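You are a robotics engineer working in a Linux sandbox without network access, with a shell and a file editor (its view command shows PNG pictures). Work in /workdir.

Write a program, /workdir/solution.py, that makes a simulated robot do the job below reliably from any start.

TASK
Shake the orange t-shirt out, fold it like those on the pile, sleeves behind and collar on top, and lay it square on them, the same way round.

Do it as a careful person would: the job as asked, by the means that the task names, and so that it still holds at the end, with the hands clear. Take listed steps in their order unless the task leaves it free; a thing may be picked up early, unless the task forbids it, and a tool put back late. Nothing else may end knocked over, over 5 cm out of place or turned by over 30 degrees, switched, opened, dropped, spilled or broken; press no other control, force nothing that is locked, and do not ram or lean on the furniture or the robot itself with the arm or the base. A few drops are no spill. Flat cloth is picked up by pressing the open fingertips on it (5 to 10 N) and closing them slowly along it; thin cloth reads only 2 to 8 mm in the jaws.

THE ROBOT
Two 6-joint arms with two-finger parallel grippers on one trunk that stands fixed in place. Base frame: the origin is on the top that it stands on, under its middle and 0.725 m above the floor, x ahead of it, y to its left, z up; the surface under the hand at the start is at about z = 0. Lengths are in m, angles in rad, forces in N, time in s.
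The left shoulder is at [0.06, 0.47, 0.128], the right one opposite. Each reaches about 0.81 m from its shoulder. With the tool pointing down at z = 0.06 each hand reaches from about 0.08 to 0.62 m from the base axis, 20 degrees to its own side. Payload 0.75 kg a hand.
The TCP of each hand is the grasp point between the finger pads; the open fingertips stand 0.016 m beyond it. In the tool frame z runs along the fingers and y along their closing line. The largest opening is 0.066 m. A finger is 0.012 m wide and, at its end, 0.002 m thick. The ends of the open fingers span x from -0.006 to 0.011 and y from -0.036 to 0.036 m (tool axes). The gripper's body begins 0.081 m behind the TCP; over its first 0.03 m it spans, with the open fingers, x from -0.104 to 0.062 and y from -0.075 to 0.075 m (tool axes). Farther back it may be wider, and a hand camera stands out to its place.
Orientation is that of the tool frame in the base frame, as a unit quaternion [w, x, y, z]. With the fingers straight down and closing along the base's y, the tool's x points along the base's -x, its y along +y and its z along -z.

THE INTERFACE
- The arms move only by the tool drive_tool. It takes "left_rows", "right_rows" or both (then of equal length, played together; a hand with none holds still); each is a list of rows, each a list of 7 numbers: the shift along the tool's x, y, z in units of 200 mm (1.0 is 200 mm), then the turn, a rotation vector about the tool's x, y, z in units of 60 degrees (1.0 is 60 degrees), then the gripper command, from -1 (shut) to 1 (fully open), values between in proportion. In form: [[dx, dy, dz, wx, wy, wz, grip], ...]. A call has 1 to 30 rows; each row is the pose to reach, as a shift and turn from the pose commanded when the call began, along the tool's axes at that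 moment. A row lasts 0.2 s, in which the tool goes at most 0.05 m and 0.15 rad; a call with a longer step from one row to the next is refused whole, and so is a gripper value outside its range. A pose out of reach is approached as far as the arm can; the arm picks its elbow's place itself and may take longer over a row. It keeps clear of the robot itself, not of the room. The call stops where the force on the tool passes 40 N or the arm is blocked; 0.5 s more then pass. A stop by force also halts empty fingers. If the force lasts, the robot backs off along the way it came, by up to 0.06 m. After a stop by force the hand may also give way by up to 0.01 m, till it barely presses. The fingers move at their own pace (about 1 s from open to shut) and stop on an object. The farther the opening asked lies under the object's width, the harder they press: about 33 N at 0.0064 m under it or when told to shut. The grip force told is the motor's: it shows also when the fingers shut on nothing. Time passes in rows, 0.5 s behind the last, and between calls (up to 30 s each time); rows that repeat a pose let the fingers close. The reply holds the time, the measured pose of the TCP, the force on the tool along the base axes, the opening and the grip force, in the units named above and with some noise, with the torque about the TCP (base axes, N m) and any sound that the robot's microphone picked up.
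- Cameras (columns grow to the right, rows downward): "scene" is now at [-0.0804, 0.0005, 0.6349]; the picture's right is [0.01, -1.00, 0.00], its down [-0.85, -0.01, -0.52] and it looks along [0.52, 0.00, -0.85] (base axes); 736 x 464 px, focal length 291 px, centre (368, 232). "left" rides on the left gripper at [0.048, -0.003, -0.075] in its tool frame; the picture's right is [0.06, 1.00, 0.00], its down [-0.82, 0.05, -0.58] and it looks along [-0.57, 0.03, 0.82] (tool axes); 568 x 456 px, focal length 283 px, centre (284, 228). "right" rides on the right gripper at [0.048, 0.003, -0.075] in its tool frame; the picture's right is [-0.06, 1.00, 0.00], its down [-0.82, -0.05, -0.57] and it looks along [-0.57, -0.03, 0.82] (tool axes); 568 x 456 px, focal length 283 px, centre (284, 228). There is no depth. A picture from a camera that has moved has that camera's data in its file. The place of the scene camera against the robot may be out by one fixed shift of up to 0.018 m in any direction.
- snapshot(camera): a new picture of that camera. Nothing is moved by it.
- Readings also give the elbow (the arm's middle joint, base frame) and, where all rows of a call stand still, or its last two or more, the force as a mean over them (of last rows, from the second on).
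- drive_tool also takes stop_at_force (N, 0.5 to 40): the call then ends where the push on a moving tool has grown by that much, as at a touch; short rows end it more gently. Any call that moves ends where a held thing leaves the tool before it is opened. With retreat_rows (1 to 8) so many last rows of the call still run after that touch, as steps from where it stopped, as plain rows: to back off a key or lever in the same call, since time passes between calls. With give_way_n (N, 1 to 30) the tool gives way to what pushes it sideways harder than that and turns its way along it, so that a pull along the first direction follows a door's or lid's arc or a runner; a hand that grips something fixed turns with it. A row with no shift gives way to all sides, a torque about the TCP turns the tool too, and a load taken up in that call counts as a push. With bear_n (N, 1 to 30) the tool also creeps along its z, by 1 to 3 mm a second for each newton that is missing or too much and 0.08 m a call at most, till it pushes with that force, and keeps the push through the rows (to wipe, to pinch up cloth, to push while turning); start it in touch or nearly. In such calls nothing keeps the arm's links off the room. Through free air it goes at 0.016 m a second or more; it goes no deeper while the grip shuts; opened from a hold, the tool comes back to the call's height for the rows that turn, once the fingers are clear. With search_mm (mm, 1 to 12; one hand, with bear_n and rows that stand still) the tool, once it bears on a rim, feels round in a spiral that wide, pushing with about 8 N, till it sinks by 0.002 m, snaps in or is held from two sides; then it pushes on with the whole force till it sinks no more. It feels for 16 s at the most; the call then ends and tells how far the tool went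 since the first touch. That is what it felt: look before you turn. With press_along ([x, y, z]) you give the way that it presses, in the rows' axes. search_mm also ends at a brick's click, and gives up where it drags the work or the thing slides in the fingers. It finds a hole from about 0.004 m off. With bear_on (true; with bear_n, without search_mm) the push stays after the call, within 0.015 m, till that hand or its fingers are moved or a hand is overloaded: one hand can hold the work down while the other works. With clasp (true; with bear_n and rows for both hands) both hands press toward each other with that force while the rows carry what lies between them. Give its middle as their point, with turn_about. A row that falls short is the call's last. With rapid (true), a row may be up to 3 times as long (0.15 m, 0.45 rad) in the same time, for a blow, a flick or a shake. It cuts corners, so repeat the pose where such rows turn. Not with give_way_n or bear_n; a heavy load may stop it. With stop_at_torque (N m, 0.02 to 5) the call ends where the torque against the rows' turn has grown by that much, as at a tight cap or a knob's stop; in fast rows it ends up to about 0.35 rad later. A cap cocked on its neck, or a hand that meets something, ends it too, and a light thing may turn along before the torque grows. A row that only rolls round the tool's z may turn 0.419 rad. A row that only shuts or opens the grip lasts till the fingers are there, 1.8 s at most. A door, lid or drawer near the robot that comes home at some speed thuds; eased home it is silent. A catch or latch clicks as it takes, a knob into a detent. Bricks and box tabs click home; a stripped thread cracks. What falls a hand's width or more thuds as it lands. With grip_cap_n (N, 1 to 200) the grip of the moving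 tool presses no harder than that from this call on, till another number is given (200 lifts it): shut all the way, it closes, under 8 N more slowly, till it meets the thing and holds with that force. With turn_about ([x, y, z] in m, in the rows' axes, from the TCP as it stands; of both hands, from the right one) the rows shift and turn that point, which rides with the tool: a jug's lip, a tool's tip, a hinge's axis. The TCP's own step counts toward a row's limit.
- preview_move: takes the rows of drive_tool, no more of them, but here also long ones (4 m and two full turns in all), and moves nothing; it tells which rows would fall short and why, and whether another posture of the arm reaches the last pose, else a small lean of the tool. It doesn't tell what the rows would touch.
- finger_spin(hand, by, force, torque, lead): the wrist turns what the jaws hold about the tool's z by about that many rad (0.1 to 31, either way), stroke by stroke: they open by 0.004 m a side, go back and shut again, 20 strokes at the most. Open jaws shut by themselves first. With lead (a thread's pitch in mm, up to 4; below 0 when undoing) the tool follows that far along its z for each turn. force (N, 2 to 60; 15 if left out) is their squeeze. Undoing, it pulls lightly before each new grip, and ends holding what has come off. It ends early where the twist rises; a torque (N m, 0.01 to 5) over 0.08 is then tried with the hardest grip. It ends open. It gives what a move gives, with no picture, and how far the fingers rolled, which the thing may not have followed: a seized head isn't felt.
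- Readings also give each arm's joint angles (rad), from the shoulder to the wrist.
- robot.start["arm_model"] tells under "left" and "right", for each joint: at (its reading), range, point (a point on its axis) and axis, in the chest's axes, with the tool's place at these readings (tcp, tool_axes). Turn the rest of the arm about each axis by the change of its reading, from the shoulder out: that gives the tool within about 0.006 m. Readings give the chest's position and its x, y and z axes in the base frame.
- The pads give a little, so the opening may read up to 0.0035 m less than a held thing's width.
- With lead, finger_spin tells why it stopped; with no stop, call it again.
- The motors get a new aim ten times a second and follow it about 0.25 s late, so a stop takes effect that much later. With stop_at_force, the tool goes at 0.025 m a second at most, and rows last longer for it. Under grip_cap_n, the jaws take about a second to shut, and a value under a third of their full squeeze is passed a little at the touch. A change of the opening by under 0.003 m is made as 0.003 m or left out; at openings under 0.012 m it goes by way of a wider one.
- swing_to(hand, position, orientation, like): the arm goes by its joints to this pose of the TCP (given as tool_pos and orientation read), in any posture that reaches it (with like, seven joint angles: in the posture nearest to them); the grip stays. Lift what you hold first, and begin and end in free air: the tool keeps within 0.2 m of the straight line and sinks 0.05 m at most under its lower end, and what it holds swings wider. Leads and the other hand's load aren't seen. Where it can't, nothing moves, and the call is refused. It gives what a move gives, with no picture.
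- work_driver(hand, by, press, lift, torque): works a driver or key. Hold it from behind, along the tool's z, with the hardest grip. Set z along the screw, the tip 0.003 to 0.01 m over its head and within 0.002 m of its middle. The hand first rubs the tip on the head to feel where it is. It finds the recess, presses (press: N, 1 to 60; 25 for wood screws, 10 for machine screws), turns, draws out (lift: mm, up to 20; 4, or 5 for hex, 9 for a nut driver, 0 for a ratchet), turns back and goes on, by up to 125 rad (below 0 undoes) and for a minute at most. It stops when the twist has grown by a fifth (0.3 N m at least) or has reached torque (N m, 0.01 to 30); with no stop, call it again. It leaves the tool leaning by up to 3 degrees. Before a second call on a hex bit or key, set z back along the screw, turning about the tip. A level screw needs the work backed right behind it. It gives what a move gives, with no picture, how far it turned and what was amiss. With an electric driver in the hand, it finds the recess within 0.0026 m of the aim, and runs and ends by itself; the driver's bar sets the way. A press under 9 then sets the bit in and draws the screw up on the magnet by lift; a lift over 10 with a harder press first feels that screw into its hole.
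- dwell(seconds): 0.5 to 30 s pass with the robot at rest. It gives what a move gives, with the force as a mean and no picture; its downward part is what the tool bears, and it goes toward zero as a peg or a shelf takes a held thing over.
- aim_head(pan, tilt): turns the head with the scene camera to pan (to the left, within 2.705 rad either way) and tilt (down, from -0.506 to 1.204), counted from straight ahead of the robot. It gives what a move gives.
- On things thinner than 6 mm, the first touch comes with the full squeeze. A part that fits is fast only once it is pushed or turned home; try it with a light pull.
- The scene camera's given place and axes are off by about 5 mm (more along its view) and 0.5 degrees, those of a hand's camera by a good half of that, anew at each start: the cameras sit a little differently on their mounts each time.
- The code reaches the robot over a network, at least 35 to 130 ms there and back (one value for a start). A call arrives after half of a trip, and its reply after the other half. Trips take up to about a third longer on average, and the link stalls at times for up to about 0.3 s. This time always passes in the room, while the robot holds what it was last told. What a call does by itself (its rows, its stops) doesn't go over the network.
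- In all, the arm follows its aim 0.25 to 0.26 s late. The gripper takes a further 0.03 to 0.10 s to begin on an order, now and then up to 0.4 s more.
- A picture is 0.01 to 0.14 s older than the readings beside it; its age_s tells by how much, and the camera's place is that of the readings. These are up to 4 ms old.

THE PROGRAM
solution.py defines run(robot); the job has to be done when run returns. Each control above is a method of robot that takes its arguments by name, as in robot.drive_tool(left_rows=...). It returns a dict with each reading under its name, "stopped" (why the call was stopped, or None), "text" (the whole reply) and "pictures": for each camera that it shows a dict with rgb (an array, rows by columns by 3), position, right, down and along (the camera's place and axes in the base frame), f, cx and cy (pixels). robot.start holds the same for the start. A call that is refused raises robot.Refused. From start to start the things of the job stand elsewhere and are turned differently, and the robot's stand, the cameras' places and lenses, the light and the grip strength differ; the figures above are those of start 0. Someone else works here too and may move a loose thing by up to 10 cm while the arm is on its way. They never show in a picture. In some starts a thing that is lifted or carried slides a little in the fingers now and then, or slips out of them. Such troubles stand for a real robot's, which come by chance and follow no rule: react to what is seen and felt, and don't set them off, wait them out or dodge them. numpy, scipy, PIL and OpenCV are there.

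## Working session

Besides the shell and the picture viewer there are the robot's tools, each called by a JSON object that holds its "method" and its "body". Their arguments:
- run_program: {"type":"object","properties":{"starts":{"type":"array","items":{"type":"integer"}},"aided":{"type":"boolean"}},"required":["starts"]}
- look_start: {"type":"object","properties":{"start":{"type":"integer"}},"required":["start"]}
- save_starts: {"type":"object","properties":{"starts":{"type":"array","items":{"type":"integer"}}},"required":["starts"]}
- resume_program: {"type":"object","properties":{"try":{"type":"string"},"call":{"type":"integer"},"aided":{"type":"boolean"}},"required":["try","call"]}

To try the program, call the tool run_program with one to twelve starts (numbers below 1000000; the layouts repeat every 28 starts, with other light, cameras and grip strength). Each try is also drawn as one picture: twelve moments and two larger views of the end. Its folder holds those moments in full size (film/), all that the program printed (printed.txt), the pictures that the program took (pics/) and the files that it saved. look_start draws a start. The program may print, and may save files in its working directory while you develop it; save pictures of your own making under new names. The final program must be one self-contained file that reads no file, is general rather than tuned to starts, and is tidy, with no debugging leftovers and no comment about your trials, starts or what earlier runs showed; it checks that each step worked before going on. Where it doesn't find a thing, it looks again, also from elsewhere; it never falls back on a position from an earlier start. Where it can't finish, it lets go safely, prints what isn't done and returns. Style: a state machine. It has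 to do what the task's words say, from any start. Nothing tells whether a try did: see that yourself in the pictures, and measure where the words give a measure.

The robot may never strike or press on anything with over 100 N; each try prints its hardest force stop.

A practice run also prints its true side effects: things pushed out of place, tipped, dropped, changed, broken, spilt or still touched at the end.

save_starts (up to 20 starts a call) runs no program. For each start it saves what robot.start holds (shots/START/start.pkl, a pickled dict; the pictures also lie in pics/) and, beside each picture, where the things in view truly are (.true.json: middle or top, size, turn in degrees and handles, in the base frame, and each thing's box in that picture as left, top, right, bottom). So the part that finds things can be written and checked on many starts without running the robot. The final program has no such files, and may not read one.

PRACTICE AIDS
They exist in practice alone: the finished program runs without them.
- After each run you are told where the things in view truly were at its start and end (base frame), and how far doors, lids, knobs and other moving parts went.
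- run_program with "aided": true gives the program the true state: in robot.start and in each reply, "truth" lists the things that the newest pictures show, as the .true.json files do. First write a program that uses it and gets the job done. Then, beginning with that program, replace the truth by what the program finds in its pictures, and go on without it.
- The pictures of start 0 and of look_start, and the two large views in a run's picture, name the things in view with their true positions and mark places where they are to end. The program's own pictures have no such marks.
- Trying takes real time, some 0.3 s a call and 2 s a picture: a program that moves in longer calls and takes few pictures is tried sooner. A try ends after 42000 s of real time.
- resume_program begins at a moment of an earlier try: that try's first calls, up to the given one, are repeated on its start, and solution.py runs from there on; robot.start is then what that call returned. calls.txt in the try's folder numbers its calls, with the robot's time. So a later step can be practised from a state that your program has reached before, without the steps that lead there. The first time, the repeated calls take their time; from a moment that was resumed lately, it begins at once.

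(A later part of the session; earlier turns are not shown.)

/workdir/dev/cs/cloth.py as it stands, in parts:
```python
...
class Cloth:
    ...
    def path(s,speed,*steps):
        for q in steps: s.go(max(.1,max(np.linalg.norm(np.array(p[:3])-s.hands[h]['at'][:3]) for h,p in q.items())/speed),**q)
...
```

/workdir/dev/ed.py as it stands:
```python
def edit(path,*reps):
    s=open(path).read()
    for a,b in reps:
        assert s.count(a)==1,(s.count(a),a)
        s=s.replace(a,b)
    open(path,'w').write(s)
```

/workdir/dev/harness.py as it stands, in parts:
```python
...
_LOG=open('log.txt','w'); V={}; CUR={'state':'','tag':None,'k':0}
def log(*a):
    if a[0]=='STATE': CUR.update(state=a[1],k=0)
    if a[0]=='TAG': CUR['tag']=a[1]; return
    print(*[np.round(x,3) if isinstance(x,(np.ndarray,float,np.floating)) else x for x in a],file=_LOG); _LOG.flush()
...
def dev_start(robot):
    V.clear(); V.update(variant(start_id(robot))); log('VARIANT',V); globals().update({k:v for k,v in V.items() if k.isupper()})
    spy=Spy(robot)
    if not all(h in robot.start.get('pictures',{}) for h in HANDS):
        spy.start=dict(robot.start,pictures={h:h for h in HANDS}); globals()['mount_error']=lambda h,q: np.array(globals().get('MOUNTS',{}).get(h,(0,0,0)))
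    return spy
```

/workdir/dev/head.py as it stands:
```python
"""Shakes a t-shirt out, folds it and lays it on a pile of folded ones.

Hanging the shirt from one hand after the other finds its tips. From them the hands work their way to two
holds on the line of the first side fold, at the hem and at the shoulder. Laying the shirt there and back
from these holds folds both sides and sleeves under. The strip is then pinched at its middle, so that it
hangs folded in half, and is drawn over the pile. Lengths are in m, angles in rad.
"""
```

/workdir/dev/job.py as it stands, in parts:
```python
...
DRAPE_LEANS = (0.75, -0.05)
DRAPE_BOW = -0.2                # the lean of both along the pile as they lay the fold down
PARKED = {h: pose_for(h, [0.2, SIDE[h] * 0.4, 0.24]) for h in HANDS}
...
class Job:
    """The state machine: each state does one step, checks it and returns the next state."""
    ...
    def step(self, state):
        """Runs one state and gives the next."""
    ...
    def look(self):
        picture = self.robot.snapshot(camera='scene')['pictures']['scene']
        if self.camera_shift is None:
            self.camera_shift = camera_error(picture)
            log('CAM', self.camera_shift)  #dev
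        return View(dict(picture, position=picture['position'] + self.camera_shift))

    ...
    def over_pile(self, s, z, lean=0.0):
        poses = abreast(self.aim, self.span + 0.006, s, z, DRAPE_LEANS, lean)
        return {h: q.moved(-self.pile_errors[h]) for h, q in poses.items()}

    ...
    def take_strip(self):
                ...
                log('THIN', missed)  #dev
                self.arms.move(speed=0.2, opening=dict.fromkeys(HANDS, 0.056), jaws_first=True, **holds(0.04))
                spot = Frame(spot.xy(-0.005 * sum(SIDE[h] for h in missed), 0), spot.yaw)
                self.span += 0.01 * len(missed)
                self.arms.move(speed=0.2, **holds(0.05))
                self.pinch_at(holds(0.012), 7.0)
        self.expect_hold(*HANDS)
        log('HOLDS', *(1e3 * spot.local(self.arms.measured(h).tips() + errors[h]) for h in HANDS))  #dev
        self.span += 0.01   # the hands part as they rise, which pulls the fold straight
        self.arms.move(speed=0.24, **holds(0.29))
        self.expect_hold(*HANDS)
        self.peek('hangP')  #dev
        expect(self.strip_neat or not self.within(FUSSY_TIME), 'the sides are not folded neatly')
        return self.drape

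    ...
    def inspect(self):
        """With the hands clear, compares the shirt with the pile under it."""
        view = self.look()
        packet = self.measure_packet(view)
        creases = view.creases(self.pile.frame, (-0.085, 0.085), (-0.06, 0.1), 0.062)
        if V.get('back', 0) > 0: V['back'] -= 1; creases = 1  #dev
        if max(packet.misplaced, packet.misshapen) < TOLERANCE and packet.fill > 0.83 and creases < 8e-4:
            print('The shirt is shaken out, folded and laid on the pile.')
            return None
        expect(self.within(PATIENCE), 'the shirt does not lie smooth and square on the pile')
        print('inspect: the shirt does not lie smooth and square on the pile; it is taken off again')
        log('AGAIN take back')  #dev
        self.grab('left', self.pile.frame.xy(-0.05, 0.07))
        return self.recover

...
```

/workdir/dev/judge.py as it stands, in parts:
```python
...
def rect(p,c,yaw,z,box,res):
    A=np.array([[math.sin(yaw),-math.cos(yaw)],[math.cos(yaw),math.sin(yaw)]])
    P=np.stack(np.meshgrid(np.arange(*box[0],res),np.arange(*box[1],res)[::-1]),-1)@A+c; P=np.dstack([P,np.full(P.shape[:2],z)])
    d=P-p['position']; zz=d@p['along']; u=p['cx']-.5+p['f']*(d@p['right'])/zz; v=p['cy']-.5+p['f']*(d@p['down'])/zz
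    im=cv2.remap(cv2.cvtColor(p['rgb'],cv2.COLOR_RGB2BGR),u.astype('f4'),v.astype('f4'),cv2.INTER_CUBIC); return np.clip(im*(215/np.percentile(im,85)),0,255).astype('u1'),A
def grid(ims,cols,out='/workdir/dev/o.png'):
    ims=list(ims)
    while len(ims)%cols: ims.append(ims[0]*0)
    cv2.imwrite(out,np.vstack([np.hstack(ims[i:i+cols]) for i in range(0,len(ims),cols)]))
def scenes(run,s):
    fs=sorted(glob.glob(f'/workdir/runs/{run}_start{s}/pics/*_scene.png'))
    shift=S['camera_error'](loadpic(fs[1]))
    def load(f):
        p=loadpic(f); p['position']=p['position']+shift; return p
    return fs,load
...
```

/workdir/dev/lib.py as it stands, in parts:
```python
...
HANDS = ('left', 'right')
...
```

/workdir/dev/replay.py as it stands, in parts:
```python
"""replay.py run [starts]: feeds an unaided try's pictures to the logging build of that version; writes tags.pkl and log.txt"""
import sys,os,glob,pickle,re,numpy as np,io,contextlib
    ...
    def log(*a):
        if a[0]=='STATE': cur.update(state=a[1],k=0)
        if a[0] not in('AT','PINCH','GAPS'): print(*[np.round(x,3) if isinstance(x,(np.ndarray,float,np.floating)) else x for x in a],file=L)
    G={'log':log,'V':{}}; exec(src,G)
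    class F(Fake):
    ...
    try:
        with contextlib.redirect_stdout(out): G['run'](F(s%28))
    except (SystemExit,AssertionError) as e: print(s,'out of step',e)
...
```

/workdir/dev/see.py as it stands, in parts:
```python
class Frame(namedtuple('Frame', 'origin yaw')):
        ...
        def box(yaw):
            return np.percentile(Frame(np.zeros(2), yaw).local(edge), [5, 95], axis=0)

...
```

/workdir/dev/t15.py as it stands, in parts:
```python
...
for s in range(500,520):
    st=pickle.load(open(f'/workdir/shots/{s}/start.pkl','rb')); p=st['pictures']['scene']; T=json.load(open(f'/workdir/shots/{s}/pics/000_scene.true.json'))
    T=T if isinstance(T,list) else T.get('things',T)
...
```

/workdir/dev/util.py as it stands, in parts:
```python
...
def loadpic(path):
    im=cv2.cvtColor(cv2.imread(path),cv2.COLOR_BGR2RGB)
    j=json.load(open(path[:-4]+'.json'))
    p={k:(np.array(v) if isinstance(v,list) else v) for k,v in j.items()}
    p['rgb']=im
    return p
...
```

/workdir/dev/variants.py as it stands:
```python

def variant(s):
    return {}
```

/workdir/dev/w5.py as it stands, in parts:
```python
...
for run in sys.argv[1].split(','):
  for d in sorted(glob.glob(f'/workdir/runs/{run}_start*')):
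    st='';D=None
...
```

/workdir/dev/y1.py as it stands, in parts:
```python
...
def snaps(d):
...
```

View /workdir/runs/030_start153/film.png

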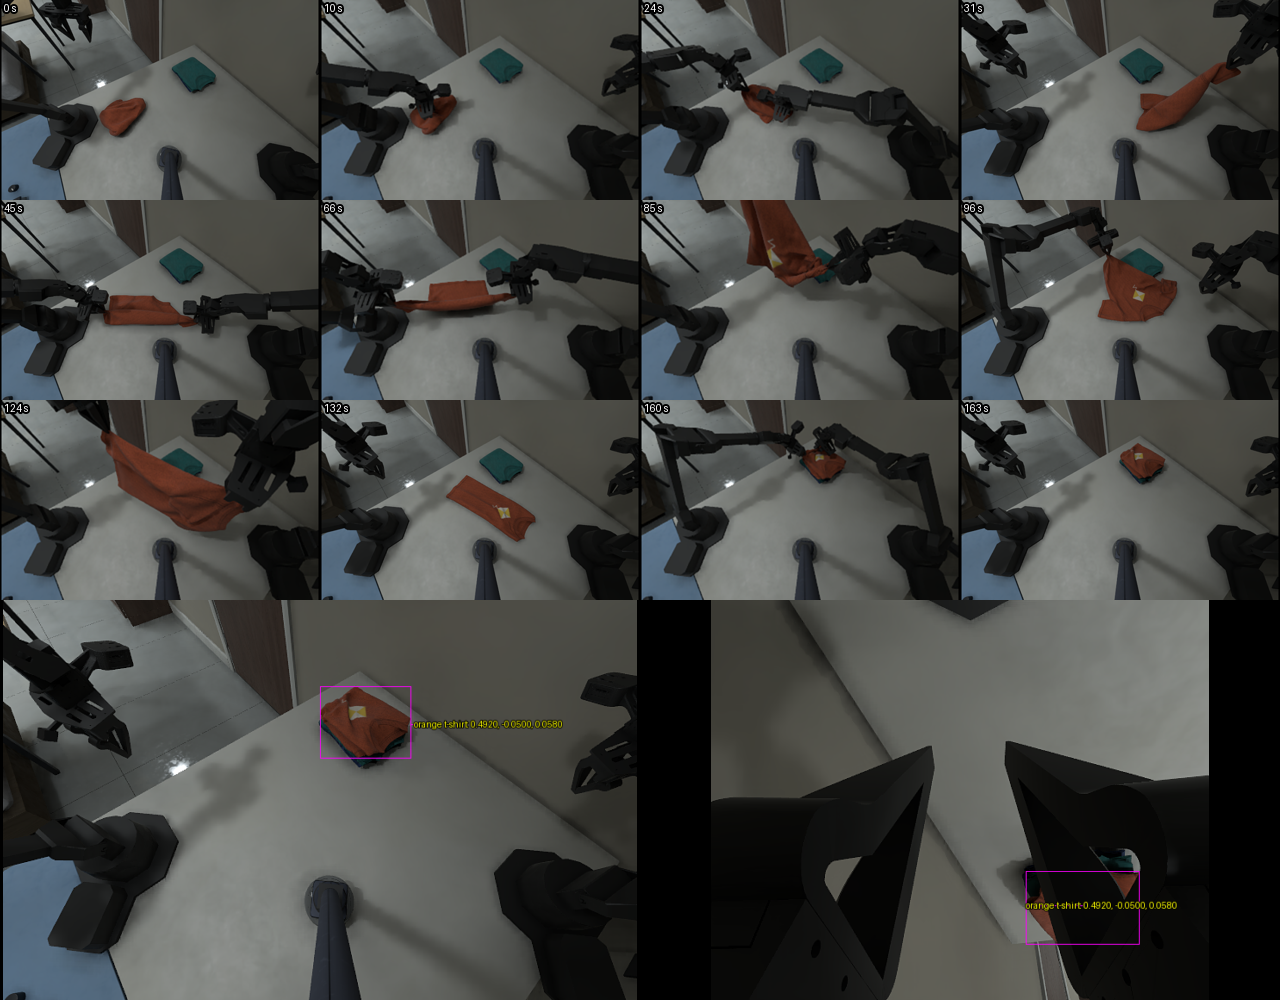

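```bash
cd /workdir/dev; ls ../runs/030_start153/pics | head -60 | tr '\n' ' '; echo; tail -22 ../runs/030_start153/calls.txt | cut -c1-330; cat fake.py | head -70; for s in 152 153 154 155 156 157 158 159 162 163; do echo "== $s"; grep -E "^(GAUGE|ERRORS|PACKET|STRIP|THIN)" ../runs/030_start$s/log.txt | cut -c1-200; done
```

```text
000_left.json 000_left.png 000_right.json 000_right.png 000_scene.json 000_scene.png 002_scene.json 002_scene.png 003_scene.json 003_scene.png 010_scene.json 010_scene.png 012_scene.json 012_scene.png 019_scene.json 019_scene.png 021_scene.json 021_scene.png 030_scene.json 030_scene.png 032_scene.json 032_scene.png 042_scene.json 042_scene.png 045_left.json 045_left.png 057_scene.json 057_scene.png 059_scene.json 059_scene.png 062_right.json 062_right.png 076_scene.json 076_scene.png 078_scene.json 078_scene.png 081_left.json 081_left.png 082_right.json 082_right.png 084_left.json 084_left.png 085_right.json 085_right.png 089_left.json 089_left.png 090_right.json 090_right.png 102_scene.json 102_scene.png 104_scene.json 104_scene.png 
68 136.7 s drive_tool
69 136.7 s snapshot
70 136.8 s snapshot
71 138.2 s drive_tool
72 138.2 s snapshot
73 138.3 s snapshot
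74 140.0 s drive_tool
75 141.0 s drive_tool
76 141.0 s snapshot
77 141.1 s snapshot
78 141.9 s drive_tool
79 142.9 s drive_tool
80 151.2 s drive_tool
81 153.0 s drive_tool
82 154.9 s drive_tool
83 155.8 s drive_tool
84 157.2 s drive_tool
85 158.6 s drive_tool
86 159.8 s drive_tool
87 159.8 s snapshot
88 163.3 s drive_tool
89 163.4 s snapshot
"""Dry-run robot: checks row limits, reach, joint limits and clearances."""
import numpy as np, pickle, math
from scipy.spatial.transform import Rotation as Rot
from kin import ik, SH
class Refused(Exception): pass
def spheres(h,p,R):
    M=R.as_matrix(); out=[]
    for loc,r in [((0,0,0),.015),((0,0,-.04),.03),((0,.045,-.1),.033),((0,-.045,-.1),.033),((-.078,0,-.12),.034),((.045,0,-.085),.022),((0,0,-.14),.04),((0,0,-.2),.04)]:
        out.append((p+M@np.array(loc),r))
    w=p-0.2*M[:,2]; d=w-SH[h]; rr=np.hypot(d[0],d[1]); D=min(np.linalg.norm(d),.605)
    up=np.arctan2(d[2],rr)+np.arccos((.306**2+D*D-.09)/(2*.306*D)); e=SH[h]+.306*np.array([np.cos(up)*d[0]/rr,np.cos(up)*d[1]/rr,np.sin(up)])
    for t in np.linspace(0,1,7): out.append((e+t*(w-e),.04))
    return np.array([o[0] for o in out]),np.array([o[1] for o in out])
class Fake:
    Refused=Refused
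    def __init__(s,sid=0,pics=None):
        s.start=pickle.load(open(f'/workdir/shots/{sid}/start.pkl','rb')); s.pics=pics; s.st=dict(s.start); s.clock=0; s.wall=.62; s.n=0
        s.p={h:np.array(s.start[h+'_tool_pos']) for h in SH}
        s.R={h:Rot.from_quat(np.roll(s.start[h+'_orientation'],-1)) for h in SH}
    def rep(s):
        s.n+=1
        for h in SH:
            s.st[h+'_tool_pos']=s.p[h].tolist(); s.st[h+'_orientation']=np.roll(s.R[h].as_quat(),1).tolist()
            s.st[h+'_force']=[0,0,0]; s.st[h+'_moment']=[0,0,0]
        s.st['clock']=round(s.clock,1); s.st['stopped']=None
        return dict(s.st)
    def aim_head(s,**k): s.clock+=1; return s.rep()
    def dwell(s,seconds): s.clock+=seconds; return s.rep()
    def snapshot(s,camera):
        r=s.rep()
        if s.pics: r['pictures']={camera:s.pics(camera)}
        return r
    def drive_tool(s,**k):
        hs=[h for h in SH if h+'_rows' in k]; n=len(k[hs[0]+'_rows']); assert n<=30
        p0=dict(s.p); R0=dict(s.R); m=3 if k.get('rapid') else 1; worst={}
        def note(key,val,lim):
            if val<lim: worst[key]=min(worst.get(key,9),round(float(val),3))
        for i in range(n):
            for h in hs:
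                r=np.array(k[h+'_rows'][i]); p=p0[h]+R0[h].apply(r[:3]*.2); R=R0[h]*Rot.from_rotvec(r[3:6]*np.pi/3)
                if np.linalg.norm(p-s.p[h])>.05*m+1e-9 or (R*s.R[h].inv()).magnitude()>.15*m+1e-9: raise Refused(f'row {i} {h}')
                s.p[h]=p; s.R[h]=R; s.st[h+'_width']=max(0.006,(r[6]+1)*.033)
                q=ik(h,p,R); note(h+' reach',.606-q['d'],.012)
                if 'q' in q:
                    note(h+' pitch',q['q'][4],.25); note(h+' pitchmax',2.19-q['q'][4],.05); note(h+' roll',3.0-abs(q['q'][5]),.2); note(h+' elbow',3.1-q['q'][2],.1)
            S={h:spheres(h,s.p[h],s.R[h]) for h in SH}
            note('hands',(np.linalg.norm(S['left'][0][:,None]-S['right'][0][None],axis=2)-S['left'][1][:,None]-S['right'][1][None]).min(),.025)
            for h in hs:
                c,r=S[h]
                note(h+' post',(np.hypot(c[:,0]+.08*np.clip(c[:,2]-.0,0,1)/.63*0.5,c[:,1])-r-.025).min(),.025)
                note(h+' wall',(s.wall-(c[:,0]-c[:,1])/2**.5-r).min(),.02)
                if hasattr(s,'pile'):
                    e=np.maximum(np.column_stack([abs(s.pile.local(c))-(.095,.115),c[:,2]-.042]),0); note(h+' pile',(np.linalg.norm(e,axis=1)-r)[1:].min(),.012)
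                note(h+' table',(c[2:,2]-r[2:]).min(),.015)
                b=np.linalg.norm(c[:8]-(SH[h]*[1,1,.4]),axis=1)-r[:8]-.1; note(h+' base',b.min(),.02)
        s.clock+=.2*n+.6
        if 'bear_n' in k:
            for h in hs: s.p[h]=s.p[h]-[0,0,.011]
        if worst: print('  call',s.n+1,worst,{h:np.round(s.p[h],2).tolist() for h in hs})
        return s.rep()
== 152
STRIP [ 0.229 -0.006] 62.688 [0.168 0.169 0.171 0.171 0.17  0.169 0.169 0.171 0.173] 0.437 0.004 neck -0.0 creases 0.0
GAUGE [ -1.381 -11.268   1.626] [  5.513 -12.495  -1.626]
ERRORS [ 2.488 -2.192] [-2.362 -4.304]
PACKET [-0.019  0.01   0.006  0.002] neck -0.017 flaws 0.019 0.029 fill 0.889 0
STRIP [ 0.228 -0.002] 63.12 [0.164 0.167 0.168 0.169 0.168 0.167 0.167 0.167 0.168] 0.434 0.003 neck -0.0 creases 0.12
GAUGE [ -2.715 -10.748   1.667] [  5.921 -11.595  -1.667]
ERRORS [ 1.849 -0.54 ] [-4.268 -4.861]
PACKET [-0.005  0.004  0.011 -0.   ] neck -0.002 flaws 0.011 0.009 fill 0.904 0
PACKET [0.005 0.008 0.013 0.003] neck -0.0 flaws 0.013 0.007 fill 0.907 0
== 153
STRIP [ 0.228 -0.008] 61.121 [0.165 0.166 0.164 0.161 0.16  0.161 0.162 0.165 0.168] 0.431 0.01 neck -0.003 creases 0.0
GAUGE [-0.859 -5.27   4.5  ] [ 0.179 -2.277 -4.5  ]
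ERRORS [ 6.628 -9.105] [2.22  9.537]
PACKET [-0.     0.007  0.013  0.011] neck 0.009 flaws 0.013 0.007 fill 0.919 0
PACKET [0.005 0.009 0.013 0.006] neck 0.02 flaws 0.016 0.013 fill 0.884 0
== 154
STRIP [0.242 0.01 ] 65.514 [0.172 0.175 0.174 0.175 0.177 0.177 0.18  0.179 0.178] 0.432 0.003 neck -0.003 creases 0.0
GAUGE [ 7.565  3.888 -0.479] [ 7.57  -9.648  0.479]
ERRORS [0. 0.] [ 0.957 -7.124]
PACKET [-0.004  0.014  0.012  0.007] neck -0.005 flaws 0.014 0.017 fill 0.939 0
STRIP [ 0.233 -0.008] 64.508 [0.164 0.167 0.168 0.168 0.168 0.167 0.169 0.171 0.172] 0.431 0.003 neck -0.01 creases 0.0
GAUGE [ 6.127  3.043 -0.38 ] [ 6.629 -9.388  0.38 ]
ERRORS [0. 0.] [ 4.54  -4.837]
PACKET [-0.004  0.008 -0.005  0.   ] neck 0.031 flaws 0.025 0.029 fill 0.867 0
STRIP [ 0.233 -0.012] 65.221 [0.161 0.163 0.167 0.17  0.171 0.173 0.174 0.175 0.176] 0.428 0.007 neck 0.002 creases 0.0
GAUGE [ 5.839  2.581 -0.545] [ 6.929 -8.815  0.545]
ERRORS [0. 0.] [ 3.259 -6.468]
PACKET [-0.     0.007  0.008  0.005] neck 0.01 flaws 0.008 0.007 fill 0.926 0
PACKET [-0.002  0.011  0.012  0.006] neck 0.016 flaws 0.013 0.013 fill 0.895 0
== 155
STRIP [ 0.228 -0.006] 64.165 [0.17  0.173 0.173 0.171 0.17  0.172 0.17  0.17  0.171] 0.432 0.002 neck 0.005 creases 0.0
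GAUGE [-3.155 -3.874  5.13 ] [10.644 -1.391 -5.13 ]
ERRORS [ 3.149 -3.175] [15.16   6.887]
PACKET [-0.     0.     0.01   0.009] neck 0.008 flaws 0.01 0.007 fill 0.926 0
PACKET [0.001 0.003 0.01  0.003] neck 0.011 flaws 0.01 0.009 fill 0.915 0
== 156
STRIP [ 0.229 -0.   ] 63.77 [0.157 0.158 0.158 0.159 0.159 0.16  0.161 0.164 0.163] 0.432 0.005 neck -0.001 creases 0.16
GAUGE [ -4.11  -14.458  -1.765] [12.536 -2.858  1.765]
ERRORS [  6.985 -15.982] [2.418 8.354]
PACKET [ 0.013 -0.002  0.006 -0.009] neck 0.017 flaws 0.013 0.015 fill 0.907 0
PACKET [ 0.013 -0.003  0.005 -0.002] neck 0.015 flaws 0.013 0.016 fill 0.909 0
== 157
STRIP [ 0.232 -0.009] 63.974 [0.167 0.17  0.172 0.173 0.174 0.175 0.175 0.173 0.172] 0.433 0.005 neck -0.002 creases 0.0
GAUGE [ 0.    -2.415 -1.358] [ 7.203 -4.216  1.358]
ERRORS [15.507  2.486] [ 4.317 -1.365]
PACKET [ 0.011  0.018  0.005 -0.006] neck 0.028 flaws 0.023 0.014 fill 0.893 0
PACKET [-0.009 -0.002  0.002 -0.003] neck 0.003 flaws 0.009 0.008 fill 0.896 0
PACKET [-0.01  -0.005  0.005  0.003] neck 0.006 flaws 0.01 0.013 fill 0.878 0
== 158
STRIP [ 0.23  -0.001] 64.419 [0.167 0.162 0.159 0.16  0.16  0.163 0.163 0.161 0.162] 0.431 0.01 neck -0.013 creases 0.24
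GAUGE [-9.637  0.812 -2.253] [ 8.725 -1.365  2.253]
ERRORS [11.565  8.453] [0.959 5.084]
PACKET [ 0.013  0.001 -0.003 -0.01 ] neck -0.001 flaws 0.013 0.012 fill 0.932 0
PACKET [0.016 0.001 0.001 0.001] neck 0.0 flaws 0.016 0.014 fill 0.949 0
== 159
STRIP [ 0.228 -0.01 ] 61.784 [0.172 0.167 0.164 0.161 0.163 0.168 0.172 0.175 0.176] 0.427 0.013 neck -0.014 creases 3.0
GAUGE [ -2.129 -11.181  -0.65 ] [-4.059  0.663  0.65 ]
ERRORS [-8.214  2.829] [-4.585 10.893]
PACKET [-0.006  0.001  0.018  0.001] neck -0.022 flaws 0.018 0.019 fill 0.905 0
STRIP [ 0.229 -0.007] 62.064 [0.17  0.167 0.168 0.167 0.166 0.168 0.169 0.171 0.173] 0.429 0.009 neck -0.008 creases 2.76
GAUGE [ -1.231 -10.368  -0.416] [-3.045  3.423  0.416]
ERRORS [-9.755 -1.272] [-3.554 13.555]
PACKET [ 0.004 -0.005  0.011  0.005] neck -0.015 flaws 0.012 0.014 fill 0.885 0
PACKET [ 0.004 -0.004  0.015  0.006] neck -0.009 flaws 0.015 0.009 fill 0.892 0
== 162
STRIP [ 0.232 -0.015] 64.903 [0.167 0.17  0.17  0.169 0.168 0.168 0.169 0.169 0.167] 0.433 0.006 neck -0.007 creases 0.0
GAUGE [ -4.842 -12.882   0.294] [ 8.525 -6.111 -0.294]
ERRORS [ -5.604 -14.013] [ 3.668 -0.298]
PACKET [-0.004  0.006  0.01  -0.001] neck 0.001 flaws 0.01 0.01 fill 0.92 0
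PACKET [-0.004  0.006  0.014  0.002] neck 0.0 flaws 0.014 0.01 fill 0.92 0
== 163
STRIP [ 0.228 -0.006] 63.095 [0.16  0.161 0.162 0.161 0.163 0.165 0.166 0.167 0.168] 0.43 0.014 neck -0.014 creases 2.28
GAUGE [-4.782 -4.039 -0.415] [ 9.68  -0.618  0.415]
ERRORS [-7.442  2.869] [3.875 8.837]
PACKET [-0.008 -0.009  0.009  0.006] neck -0.021 flaws 0.016 0.012 fill 0.877 0
PACKET [ 0.009  0.012  0.009 -0.001] neck -0.004 flaws 0.012 0.015 fill 0.921 0
PACKET [ 0.011  0.011  0.006 -0.003] neck -0.007 flaws 0.011 0.018 fill 0.907 0
```

```bash
cd /workdir/dev; cat tg.py; RES=0.001 python3 tg.py 030 'drape' pile 152,153,154,155,156,157,158,159,162,163 2>&1 | tail -3
```

```text
"""tg.py run tagregex kind [starts]"""
import pickle
from judge import *
run,tag,kind=sys.argv[1:4]; ims=[]
for s in ([int(a) for a in sys.argv[4].split(',')] if len(sys.argv)>4 else starts(run)):
    fs,load=scenes(run,s); pile=None
    for t,f in pickle.load(open(f'/workdir/runs/{run}_start{s}/tags.pkl','rb')):
        if 'scene' not in f: continue
        if t in('survey','check_strip') and kind=='pile': pile=S['find_pile'](S['View'](load(f))) or pile
        if not re.fullmatch(tag,t): continue
        p=load(f); res=float(os.environ.get('RES',.0013))
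        if kind=='pile': c=pile.frame.origin; yaw=pile.frame.yaw; z=.056; box=((-.16,.16),(-.16,.17)); r=(.0945,.1145)
        elif kind=='strip': c=np.array([.234,-.004]); yaw=math.radians(62); z=.008; box=((-.15,.15),(-.28,.26)); r=(.081,.22)
        else: c=np.array([.25,.05]); yaw=0; z=.004; box=((-.36,.36),(-.25,.3)); r=None
        im,A=rect(p,c,yaw,z,box,res); q=lambda t,s_:(int((t-box[0][0])/res),int((box[1][1]-s_)/res))
        if r: cv2.rectangle(im,q(-r[0],r[1]),q(r[0],-r[1]),(255,255,0),1)
        cv2.putText(im,f'{s} {t[:7]} {os.path.basename(f)[:3]}',(4,16),0,.5,(255,0,255),2); ims.append(im)
grid(ims,int(os.environ.get('COLS',6)))
```

View /workdir/dev/o.png

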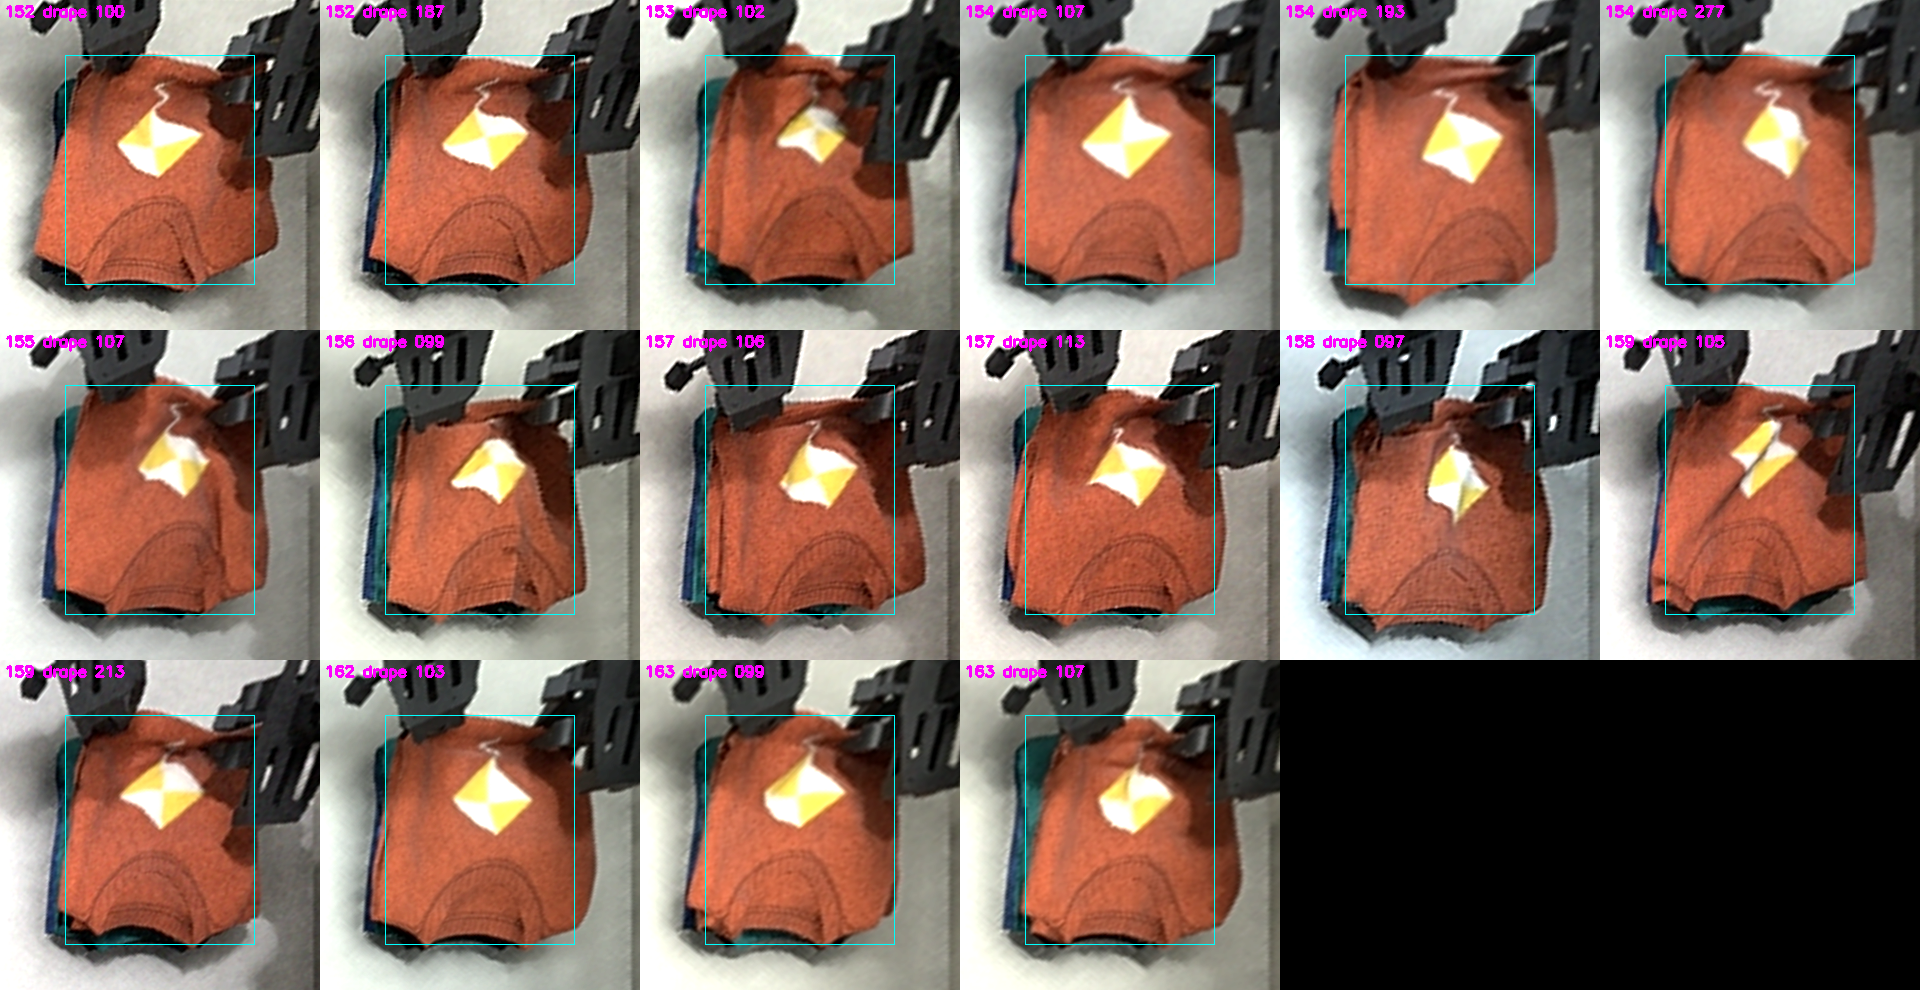

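{"method": "save_starts", "body": {"starts": [152,153,154,155,156,157,158,159,160,161,162,163]}}

```text
shots/152: start.pkl, pics/000_scene.true.json, pics/000_right.true.json, pics/000_left.true.json
shots/153: start.pkl, pics/000_scene.true.json, pics/000_right.true.json, pics/000_left.true.json
shots/154: start.pkl, pics/000_scene.true.json, pics/000_right.true.json, pics/000_left.true.json
shots/155: start.pkl, pics/000_scene.true.json, pics/000_right.true.json, pics/000_left.true.json
shots/156: start.pkl, pics/000_scene.true.json, pics/000_right.true.json, pics/000_left.true.json
shots/157: start.pkl, pics/000_scene.true.json, pics/000_right.true.json, pics/000_left.true.json
shots/158: start.pkl, pics/000_scene.true.json, pics/000_right.true.json, pics/000_left.true.json
shots/159: start.pkl, pics/000_scene.true.json, pics/000_right.true.json, pics/000_left.true.json
shots/160: start.pkl, pics/000_scene.true.json, pics/000_right.true.json, pics/000_left.true.json
shots/161: start.pkl, pics/000_scene.true.json, pics/000_right.true.json, pics/000_left.true.json
shots/162: start.pkl, pics/000_scene.true.json, pics/000_right.true.json, pics/000_left.true.json
shots/163: start.pkl, pics/000_scene.true.json, pics/000_right.true.json, pics/000_left.true.json
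```

```bash
cd /workdir/dev; cat xb.sh; echo ----; cat xs.py; echo ----; cat x3.py | head -80; echo; cat ids.py | head -20; ls ../runs | tail -30
```

```text
# xb.sh experiment.py 'PLAN=...'
cd /workdir/dev; (cat head.py lib.py see.py fitting.py harness.py ids.py variants.py job.py $1; echo; echo "$2") > ../solution.py
----
"""xs.py dir [cols] : the scene pictures of an experiment"""
import sys,glob,cv2,os,numpy as np
from judge import grid
ims=[]
for d in sys.argv[1].split(','):
  tags=[l.split()[1] for l in open(f'/workdir/runs/{d}/log.txt') if l.startswith('LOOK')]
  fs=sorted(f for f in glob.glob(f'/workdir/runs/{d}/pics/*.png'))[-len(tags):]
  for t,f in zip(tags,fs):
    if len(sys.argv)>3 and not __import__('re').fullmatch(sys.argv[3],t): continue
    im=cv2.imread(f); im=im[20:330,150:560] if 'scene' in f else cv2.resize(im,(410,310)); im=np.clip(im*(200/np.percentile(im,90)),0,255).astype('u1')
    k=float(os.environ.get('K',1)); im=cv2.resize(im,None,fx=k,fy=k,interpolation=cv2.INTER_AREA)
    cv2.putText(im,d.split('start')[1]+' '+t,(4,16),0,.55,(255,0,255),2); ims.append(im)
grid(ims,int(sys.argv[2]))
----


def run(robot):
    robot = dev_start(robot)
    job = self = Job(robot); robot.arms = arms = job.arms
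    log('MOUNT', *(1e3 * m for m in self.mounts.values()))
    self.survey()
    arms.move(speed=0.55, **PARKED)
    CUR.update(state='pile', k=0); view = self.look(); self.pile = find_pile(view) or self.pile; shape = Silhouette(view.pile_mask(), PILE_HEIGHT)
    self.aim = Frame(self.pile.frame.xy(-0.002, -0.003), self.pile.frame.yaw)
    self.approach(abreast(self.aim, 0.1, 0.03, 0.15, DRAPE_LEANS), 0.056)
    for tag, s, z, bow, span in (('a', 0.1, 0.085, -.2, .1), ('b', 0.1, 0.12, -.2, .1), ('c', -0.1, 0.09, 0., .1), ('d', 0.02, 0.13, -.13, .1), ('e', 0.1, 0.075, -.2, .066)):
        CUR.update(state=tag, k=0)
        e = self.sight(abreast(self.aim, span, s, z, DRAPE_LEANS, bow), shape, TEAL)
        log('GAUGE', tag, *(1e3 * self.aim.axes() @ x for x in e.values()))
    arms.move(speed=0.4, **abreast(self.aim, 0.1, 0.03, 0.15, DRAPE_LEANS))

IDS={0: [0.3348, 0.3858, 0.3, -0.4705], 1: [0.3162, 0.4204, 0.2932, -0.4114], 2: [0.2607, 0.3864, 0.3002, -0.4698], 3: [0.3218, 0.3705, 0.3004, -0.4696], 4: [0.3367, 0.4742, 0.3003, -0.4701], 5: [0.2766, 0.3146, 0.2932, -0.4118], 6: [0.3072, 0.3771, 0.2931, -0.4114], 7: [0.2504, 0.3364, 0.2932, -0.4116], 8: [0.2974, 0.3705, 0.3002, -0.4693], 9: [0.3227, 0.4957, 0.3003, -0.4697], 10: [0.3268, 0.4486, 0.293, -0.4118], 11: [0.3253, 0.4488, 0.2934, -0.4118], 12: [0.2862, 0.4403, 0.3003, -0.4695], 13: [0.3512, 0.4587, 0.2929, -0.4114], 14: [0.3593, 0.4638, 0.3006, -0.4699], 15: [0.3702, 0.428, 0.3006, -0.4705], 16: [0.2763, 0.3517, 0.3001, -0.4706], 17: [0.2765, 0.3551, 0.3006, -0.4688], 18: [0.2754, 0.4204, 0.3003, -0.4707], 19: [0.3133, 0.4843, 0.2931, -0.4116], 20: [0.2832, 0.3732, 0.3001, -0.4699], 21: [0.2606, 0.3285, 0.2932, -0.4114], 22: [0.2795, 0.428, 0.3004, -0.4702], 23: [0.2862, 0.3067, 0.3002, -0.4701], 24: [0.3411, 0.438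, 0.2932, -0.4118], 25: [0.3831, 0.4622, 0.2933, -0.4117], 26: [0.355, 0.4297, 0.3002, -0.4692], 27: [0.2902, 0.3399, 0.3004, -0.4697]}
def start_id(robot):
    v=np.array(list(robot.start['left_tool_pos'][:2])+list(robot.start['right_tool_pos'][:2]))
    return min(IDS,key=lambda k:np.abs(v-IDS[k]).sum())
028_start18
028_start19
028_start20
028_start21
028_start22
028_start23
029_start12
029_start13
029_start17
029_start19
029_start21
029_start23
029_start24
029_start25
029_start26
029_start27
029_start3
029_start8
030_start152
030_start153
030_start154
030_start155
030_start156
030_start157
030_start158
030_start159
030_start160
030_start161
030_start162
030_start163
```

```bash
cd /workdir/dev; python3 - <<'E'
from ed import edit
edit('replay.py',("G['run'](F(s%28))","G['run'](F(s if os.path.exists(f'/workdir/shots/{s}') else s%28))"),
("if a[0] not in('AT','PINCH','GAPS')","if a[0] not in('AT','PINCH','GAPS')"))
E
python3 replay.py 030 2>&1 | cut -c1-200; for s in 152 153 154 155 156 157 158 159 160 161 162 163; do echo "== $s"; grep -E "^(GAUGE|ERRORS)" ../runs/030_start$s/log.txt | tail -2 | tr '\n' ' '; echo; done; grep -A3 -B3 SIGHT ../runs/030_start153/log.txt | tail -40
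```

```text
152 same 43 43
153 same 23 23
154 out of step 
154 ('differs', ['fold_sides: the sides are not folded evenly; once more', 'drape: the shirt does not lie neatly on the pile', 'drape: the shirt does not lie neatly on the pile', 'take_strip: no room 
155 same 23 23
156 same 23 23
157 same 25 25
158 same 22 22
159 same 48 48
160 out of step ('/workdir/runs/030_start160/pics/058_left.png', 'scene', {'state': 'find_tips', 'k': 0})
160 ('differs', ['take_hem: no corner of the hem lies flat', 'find_tips: the right hand holds nothing']) 11 50
161 out of step ('/workdir/runs/030_start161/pics/246_left.png', 'scene', {'state': 'find_tips', 'k': 0})
161 ('differs', ['drape: the shirt does not lie neatly on the pile', 'lay_by_diagonal: the shoulder does not lie flat; once more', 'take_shoulder: the back is on top; the shirt is taken by its other s
162 same 23 23
163 same 24 24
== 152
GAUGE [ -1.828 -14.452   1.248] [  7.988 -14.034  -1.248] ERRORS [ 3.311 -4.56 ] [-2.038 -6.949] 
== 153
GAUGE [-4.316 -2.382  2.294] [ 1.953  1.505 -2.294] ERRORS [  4.692 -10.218] [ 2.396 12.727] 
== 154
GAUGE [0.584 3.718 0.262] [10.029 -8.201 -0.262] ERRORS [15.474 22.907] [ 6.652 -5.726] 
== 155
GAUGE [-3.404 -6.121  2.441] [ 9.18  -1.964 -2.441] ERRORS [ 2.586 -5.587] [11.129  5.431] 
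== 156
GAUGE [-5.962 -8.374  0.637] [11.627 -1.716 -0.637] ERRORS [  5.613 -10.453] [4.192 9.695] 
== 157
GAUGE [-2.62   2.005 -2.221] [ 5.669 -5.331  2.221] ERRORS [14.22   5.052] [ 0.874 -1.702] 
== 158
GAUGE [-7.859  1.992 -2.368] [12.447 -2.824  2.368] ERRORS [12.941  8.871] [2.649 5.061] 
== 159
GAUGE [-2.096 -7.01   1.96 ] [-2.058  3.528 -1.96 ] ERRORS [0. 0.] [-1.406 12.396] 
== 160

== 161
GAUGE [0.941 0.935 2.222] [ 5.271 12.657 -2.222] ERRORS [-0.442  4.704] [ 5.012 12.963] 
== 162
GAUGE [  1.61  -10.647   1.228] [ 9.295 -3.604 -1.228] ERRORS [  0.781 -11.145] [6.715 1.709] 
== 163
GAUGE [-0.592 -6.759  1.703] [ 8.499 -1.545 -1.703] ERRORS [-5.875  2.669] [3.59  8.265] 
  LOOK take_hem 042_scene.png 68.0
HEM 1.0 206.132 [0.288 0.319]
  LOOK take_hem1 045_left.png 71.1
SIGHT [ 6.014 -2.426  0.056] [-0.658  0.773  1.255] 272 1.0
STATE lay_by_diagonal
  LOOK lay_by_diagonal 057_scene.png 92.5
YOKE 1.0 0.953 215.884 [0.002 0.003]
--
YOKE 1.0 0.884 215.314 [0.011 0.008]
SHOULDER 1.0 215.314 [ 0.175 -0.133]
  LOOK take_shoulder1 062_right.png 98.8
SIGHT [7.292 3.061 2.271] [ 1.606 -1.954  0.32 ] 245 1.0
STATE fold_sides
  LOOK fold_sides 076_scene.png 128.6
HELD [0.158 0.159 0.159 0.157 0.159 0.161 0.162 0.163 0.164] [ 0.003 -0.008] 0.76 [0.177 0.177]
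--
STRIP [ 0.228 -0.008] 61.121 [0.165 0.166 0.164 0.161 0.16  0.161 0.162 0.165 0.168] 0.431 0.01 neck -0.003 creases 0.0
STATE gauge
  LOOK gauge 081_left.png 136.7
SIGHT [-12.788   6.095  20.304] [-2.575  0.614  3.434] 539 0.991
  LOOK gauge1 082_right.png 136.8
SIGHT [-0.385 -5.149  7.568] [ 0.799 -2.511 -1.227] 611 0.845
  LOOK gauge2 084_left.png 138.2
SIGHT [ 3.325 -3.33  -2.999] [ 0.091 -1.227  6.504] 237 0.895
  LOOK gauge3 085_right.png 138.3
SIGHT [5.274 4.5   0.562] [-0.238 -1.251  1.778] 250 1.0
GAUGE [-4.316 -2.382  2.294] [ 1.953  1.505 -2.294]
STATE take_strip
  LOOK take_strip 089_left.png 141.0
SIGHT [ -0.826 -11.214  -5.558] [1.388 1.097 1.696] 671 0.899
  LOOK take_strip1 090_right.png 141.1
SIGHT [ 8.245  9.987 -0.067] [ 0.258 -6.136  1.094] 908 0.946
ERRORS [  4.692 -10.218] [ 2.396 12.727]
HOLDS [-42.762   1.773] [41.198 -2.492]
STATE drape
```

```bash
cd /workdir/dev; cat > prep.py <<'E'
"""prep.py RUN : data for resuming that run's tries just before each check_strip picture"""
import sys,pickle,glob,os,numpy as np
from util import loadpic
S={'log':lambda *a:None}; exec(''.join(open(f).read() for f in('lib.py','see.py','fitting.py','job.py')),S)
class Rb: pass
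run=sys.argv[1]; out={}
for d in sorted(glob.glob(f'/workdir/runs/{run}_start*')):
    s=int(d.split('start')[1]); r=Rb(); r.start=pickle.load(open(f'/workdir/shots/{s}/start.pkl','rb')); j=S['Job'](r)
    fs=sorted(f for f in glob.glob(d+'/pics/*.png') if not os.path.basename(f).startswith('000'))
    cam=S['camera_error'](loadpic(fs[0]))
    calls=[l.split() for l in open(d+'/calls.txt') if l[0].isdigit()]; snaps=[i for i,c in enumerate(calls) if 'snapshot' in c]
    for k,f in enumerate(fs[:-6]):
        if [os.path.basename(x)[4:-4] for x in fs[k:k+7]]==['scene','left','right','left','right','left','right']:
            c=calls[snaps[k]-1]; print(s,'call',c[0],'t',c[1],os.path.basename(f))
            out[float(c[1])]=(s,{h:m.round(5).tolist() for h,m in j.mounts.items()},cam.round(5).tolist())
open('resume_data.py','w').write('\nRESUME='+repr(out)+'\n')
E
python3 prep.py 030; cat > x4.py <<'E'


def run(robot):
    sid, mounts, cam = RESUME[min(RESUME, key=lambda t: abs(t - robot.start['clock']))]
    globals()['MOUNTS'] = mounts
    robot = dev_start(robot); log('SID', sid, PLAN)
    globals().update(PLAN); globals()['PATIENCE'] = 0; globals()['FUSSY_TIME'] = 1e-3
    job = Job(robot); robot.arms = job.arms
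    job.camera_shift = np.array(cam); job.arms.pose = dict(PARKED); job.arms.opening = dict.fromkeys(HANDS, 0.024)
    state = job.check_strip
    while state and state != job.give_up:
        state = job.step(state)
    _LOG.flush()
    print(''.join(l for l in open('log.txt') if l.startswith(('SID','GAUGE','ERRORS','HOLDS','PACKET','THIN','AT','CREASE'))))
E
python3 - <<'E'
from ed import edit
edit('job.py',("self.span + 0.006, s, z","self.span + DRAPE_STRETCH, s, z"),
("self.span += 0.01   # the hands part","self.span += LIFT_STRETCH   # the hands part"),
("DRAPE_BOW = -0.2 ","LIFT_STRETCH = 0.01\nDRAPE_STRETCH = 0.006\nDRAPE_BOW = -0.2 "),
("        if V.get('back', 0) > 0:","        log('CREASE', 1e4 * creases)  #dev\n        if V.get('back', 0) > 0:"))
E
cat > xb.sh <<'E'
# xb.sh experiment.py 'PLAN=...'
cd /workdir/dev; (cat head.py lib.py see.py fitting.py harness.py ids.py variants.py resume_data.py job.py $1; echo; echo "$2") > ../solution.py
E
sh xb.sh x4.py 'PLAN=dict(LIFT_STRETCH=0.016,DRAPE_STRETCH=0.012)'; python3 -m py_compile ../solution.py
```

```text
152 call 62 t 114.8 076_scene.png
152 call 141 t 264.9 165_scene.png
153 call 65 t 132.3 078_scene.png
154 call 68 t 129.3 082_scene.png
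154 call 148 t 271.5 171_scene.png
154 call 227 t 424.8 255_scene.png
155 call 68 t 145.0 083_scene.png
156 call 62 t 116.8 075_scene.png
157 call 68 t 134.5 082_scene.png
158 call 60 t 115.3 073_scene.png
159 call 68 t 141.2 082_scene.png
159 call 168 t 328.9 191_scene.png
160 call 72 t 145.2 087_scene.png
160 call 174 t 332.7 199_scene.png
161 call 65 t 115.8 079_scene.png
161 call 245 t 453.0 271_scene.png
161 call 347 t 637.6 374_scene.png
162 call 65 t 131.8 079_scene.png
163 call 62 t 116.1 075_scene.png
```

{"method": "resume_program", "body": {"try": "030_start158", "call": 60}}

```text
start 158: the program ran to its end; ended at 147 s after 26 calls; force stops 0; side effects: none; picture: runs/032_start158/film.png
truly, at the start (base frame, m): orange t-shirt middle [0.226, 0.144, 0.03], its own corners (two of the hem, then the upper outer ends) [[0.257, 0.164, 0.002], [0.297, 0.122, 0.002], [0.279, 0.159, 0.023], [0.206, 0.117, 0.001]], the middle of its top edge [0.256, 0.078, 0.003], 21% lying open
truly, at the end (base frame, m): orange t-shirt middle [0.482, -0.129, 0.055], its own corners (two of the hem, then the upper outer ends) [[0.455, -0.216, 0.052], [0.379, -0.143, 0.051], [0.465, -0.193, 0.063], [0.423, -0.162, 0.054]], the middle of its top edge [0.41, -0.21, 0.043], 27% lying open; folded teal t-shirt middle [0.48, -0.131, 0.031], turned 136.0 degrees
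The shirt is shaken out, folded and laid on the pile.
SID 158 {'LIFT_STRETCH': 0.016, 'DRAPE_STRETCH': 0.012}
GAUGE [-7.693  3.989 -2.629] [10.601 -2.448  2.629]
ERRORS [13.228 10.119] [1.338 4.782]
HOLDS [-38.658  -0.911] [36.913  0.795]
AT [-0.054 -0.137  0.251] [ 0.053 -0.135  0.258] 0.096
AT [-0.056 -0.061  0.186] [ 0.052 -0.068  0.179] 0.096
AT [-0.053  0.022  0.097] [0.051 0.019 0.111] 0.096
AT [-0.052  0.084  0.07 ] [0.053 0.085 0.059] 0.096
PACKET [ 0.006  0.007 -0.    -0.006] neck 0.008 flaws 0.007 0.002 fill 0.906 0
PACKET [0.01  0.006 0.003 0.   ] neck 0.008 flaws 0.01 0.004 fill 0.924 0
CREASE 0.16
```

{"method": "resume_program", "body": {"try": "030_start155", "call": 68}}

```text
start 155: the program ran to its end; ended at 179 s after 26 calls; force stops 0; side effects: none; picture: runs/033_start155/film.png
truly, at the start (base frame, m): orange t-shirt middle [0.151, 0.098, 0.03], its own corners (two of the hem, then the upper outer ends) [[0.187, 0.105, 0.002], [0.208, 0.051, 0.002], [0.205, 0.092, 0.023], [0.121, 0.08, 0.001]], the middle of its top edge [0.154, 0.026, 0.003], 21% lying open
truly, at the end (base frame, m): orange t-shirt middle [0.487, -0.125, 0.056], its own corners (two of the hem, then the upper outer ends) [[0.453, -0.234, 0.047], [0.377, -0.147, 0.048], [0.467, -0.184, 0.06], [0.453, -0.134, 0.058]], the middle of its top edge [0.417, -0.206, 0.043], 28% lying open; folded teal t-shirt middle [0.48, -0.131, 0.031], turned 136.0 degrees
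The shirt is shaken out, folded and laid on the pile.
SID 155 {'LIFT_STRETCH': 0.016, 'DRAPE_STRETCH': 0.012}
GAUGE [-3.385 -6.404  2.499] [ 9.21  -1.139 -2.499]
ERRORS [ 3.011 -5.601] [12.845  5.815]
HOLDS [-39.619   1.353] [46.032  1.565]
AT [-0.058 -0.137  0.25 ] [ 0.053 -0.136  0.258] 0.105
AT [-0.057 -0.064  0.185] [ 0.059 -0.068  0.181] 0.105
AT [-0.06   0.02   0.097] [0.056 0.016 0.109] 0.105
AT [-0.057  0.089  0.077] [0.059 0.085 0.057] 0.105
PACKET [0.003 0.022 0.007 0.007] neck 0.007 flaws 0.022 0.019 fill 0.899 0
PACKET [0.003 0.02  0.009 0.003] neck 0.011 flaws 0.02 0.017 fill 0.873 0
CREASE 2.36
```

{"method": "resume_program", "body": {"try": "030_start153", "call": 65}}

```text
start 153: the program ran to its end; ended at 160 s after 27 calls; force stops 0; side effects: none; picture: runs/034_start153/film.png
truly, at the start (base frame, m): orange t-shirt middle [0.141, 0.257, 0.03], its own corners (two of the hem, then the upper outer ends) [[0.171, 0.278, 0.002], [0.211, 0.236, 0.002], [0.193, 0.273, 0.023], [0.12, 0.23, 0.001]], the middle of its top edge [0.171, 0.192, 0.003], 21% lying open
truly, at the end (base frame, m): orange t-shirt middle [0.49, -0.054, 0.056], its own corners (two of the hem, then the upper outer ends) [[0.443, -0.147, 0.053], [0.36, -0.063, 0.046], [0.502, -0.129, 0.069], [0.46, -0.059, 0.049]], the middle of its top edge [0.427, -0.144, 0.043], 28% lying open
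inspect: the shirt does not lie smooth and square on the pile
SID 153 {'LIFT_STRETCH': 0.016, 'DRAPE_STRETCH': 0.012}
GAUGE [-6.024 -2.234  2.341] [ 2.279  2.373 -2.341]
ERRORS [  4.991 -10.263] [ 3.665 13.759]
HOLDS [-36.448   1.531] [41.75   0.412]
AT [-0.055 -0.138  0.251] [ 0.053 -0.136  0.257] 0.098
AT [-0.053 -0.065  0.172] [ 0.057 -0.067  0.179] 0.098
AT [-0.057  0.021  0.114] [0.057 0.016 0.109] 0.098
AT [-0.057  0.087  0.07 ] [0.056 0.086 0.058] 0.098
PACKET [-0.007  0.011  0.007  0.008] neck 0.025 flaws 0.02 0.024 fill 0.886 0
PACKET [-0.007  0.012  0.009  0.002] neck 0.028 flaws 0.023 0.026 fill 0.889 0
CREASE 2.8
```

```bash
cd /workdir/dev; cat > xv.py <<'E'
"""xv.py dir,dir,... [cols] : last scene pictures (K of them) of resumed tries, rectified on the pile"""
import pickle
from judge import *
exec(open('/workdir/dev/resume_data.py').read()); CAM={s:c for s,m,c in RESUME.values()}
ims=[]; K=int(os.environ.get('K',1))
for d in sys.argv[1].split(','):
    d=glob.glob(f'/workdir/runs/{d}*')[0]; s=int(d.split('start')[1]); fs=sorted(glob.glob(d+'/pics/*_scene.png'))
    def load(f):
        p=loadpic(f); p['position']=p['position']+CAM[s]; return p
    pile=next(q for q in (S['find_pile'](S['View'](load(f))) for f in fs[::-1]) if q)
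    for f in fs[-K:]:
        res=float(os.environ.get('RES',.001)); box=((-.15,.15),(-.15,.16)); r=(.0945,.1145)
        im,A=rect(load(f),pile.frame.origin,pile.frame.yaw,.06,box,res); q=lambda t,s_:(int((t-box[0][0])/res),int((box[1][1]-s_)/res))
        cv2.rectangle(im,q(-r[0],r[1]),q(r[0],-r[1]),(255,255,0),1); cv2.putText(im,os.path.basename(d).replace('_start',' '),(4,16),0,.55,(255,0,255),2); ims.append(im)
grid(ims,int(sys.argv[2]) if len(sys.argv)>2 else 6)
E
K=2 python3 xv.py 030_start158,030_start155,030_start153,032,033,034 6
```

```text
(no output)
```

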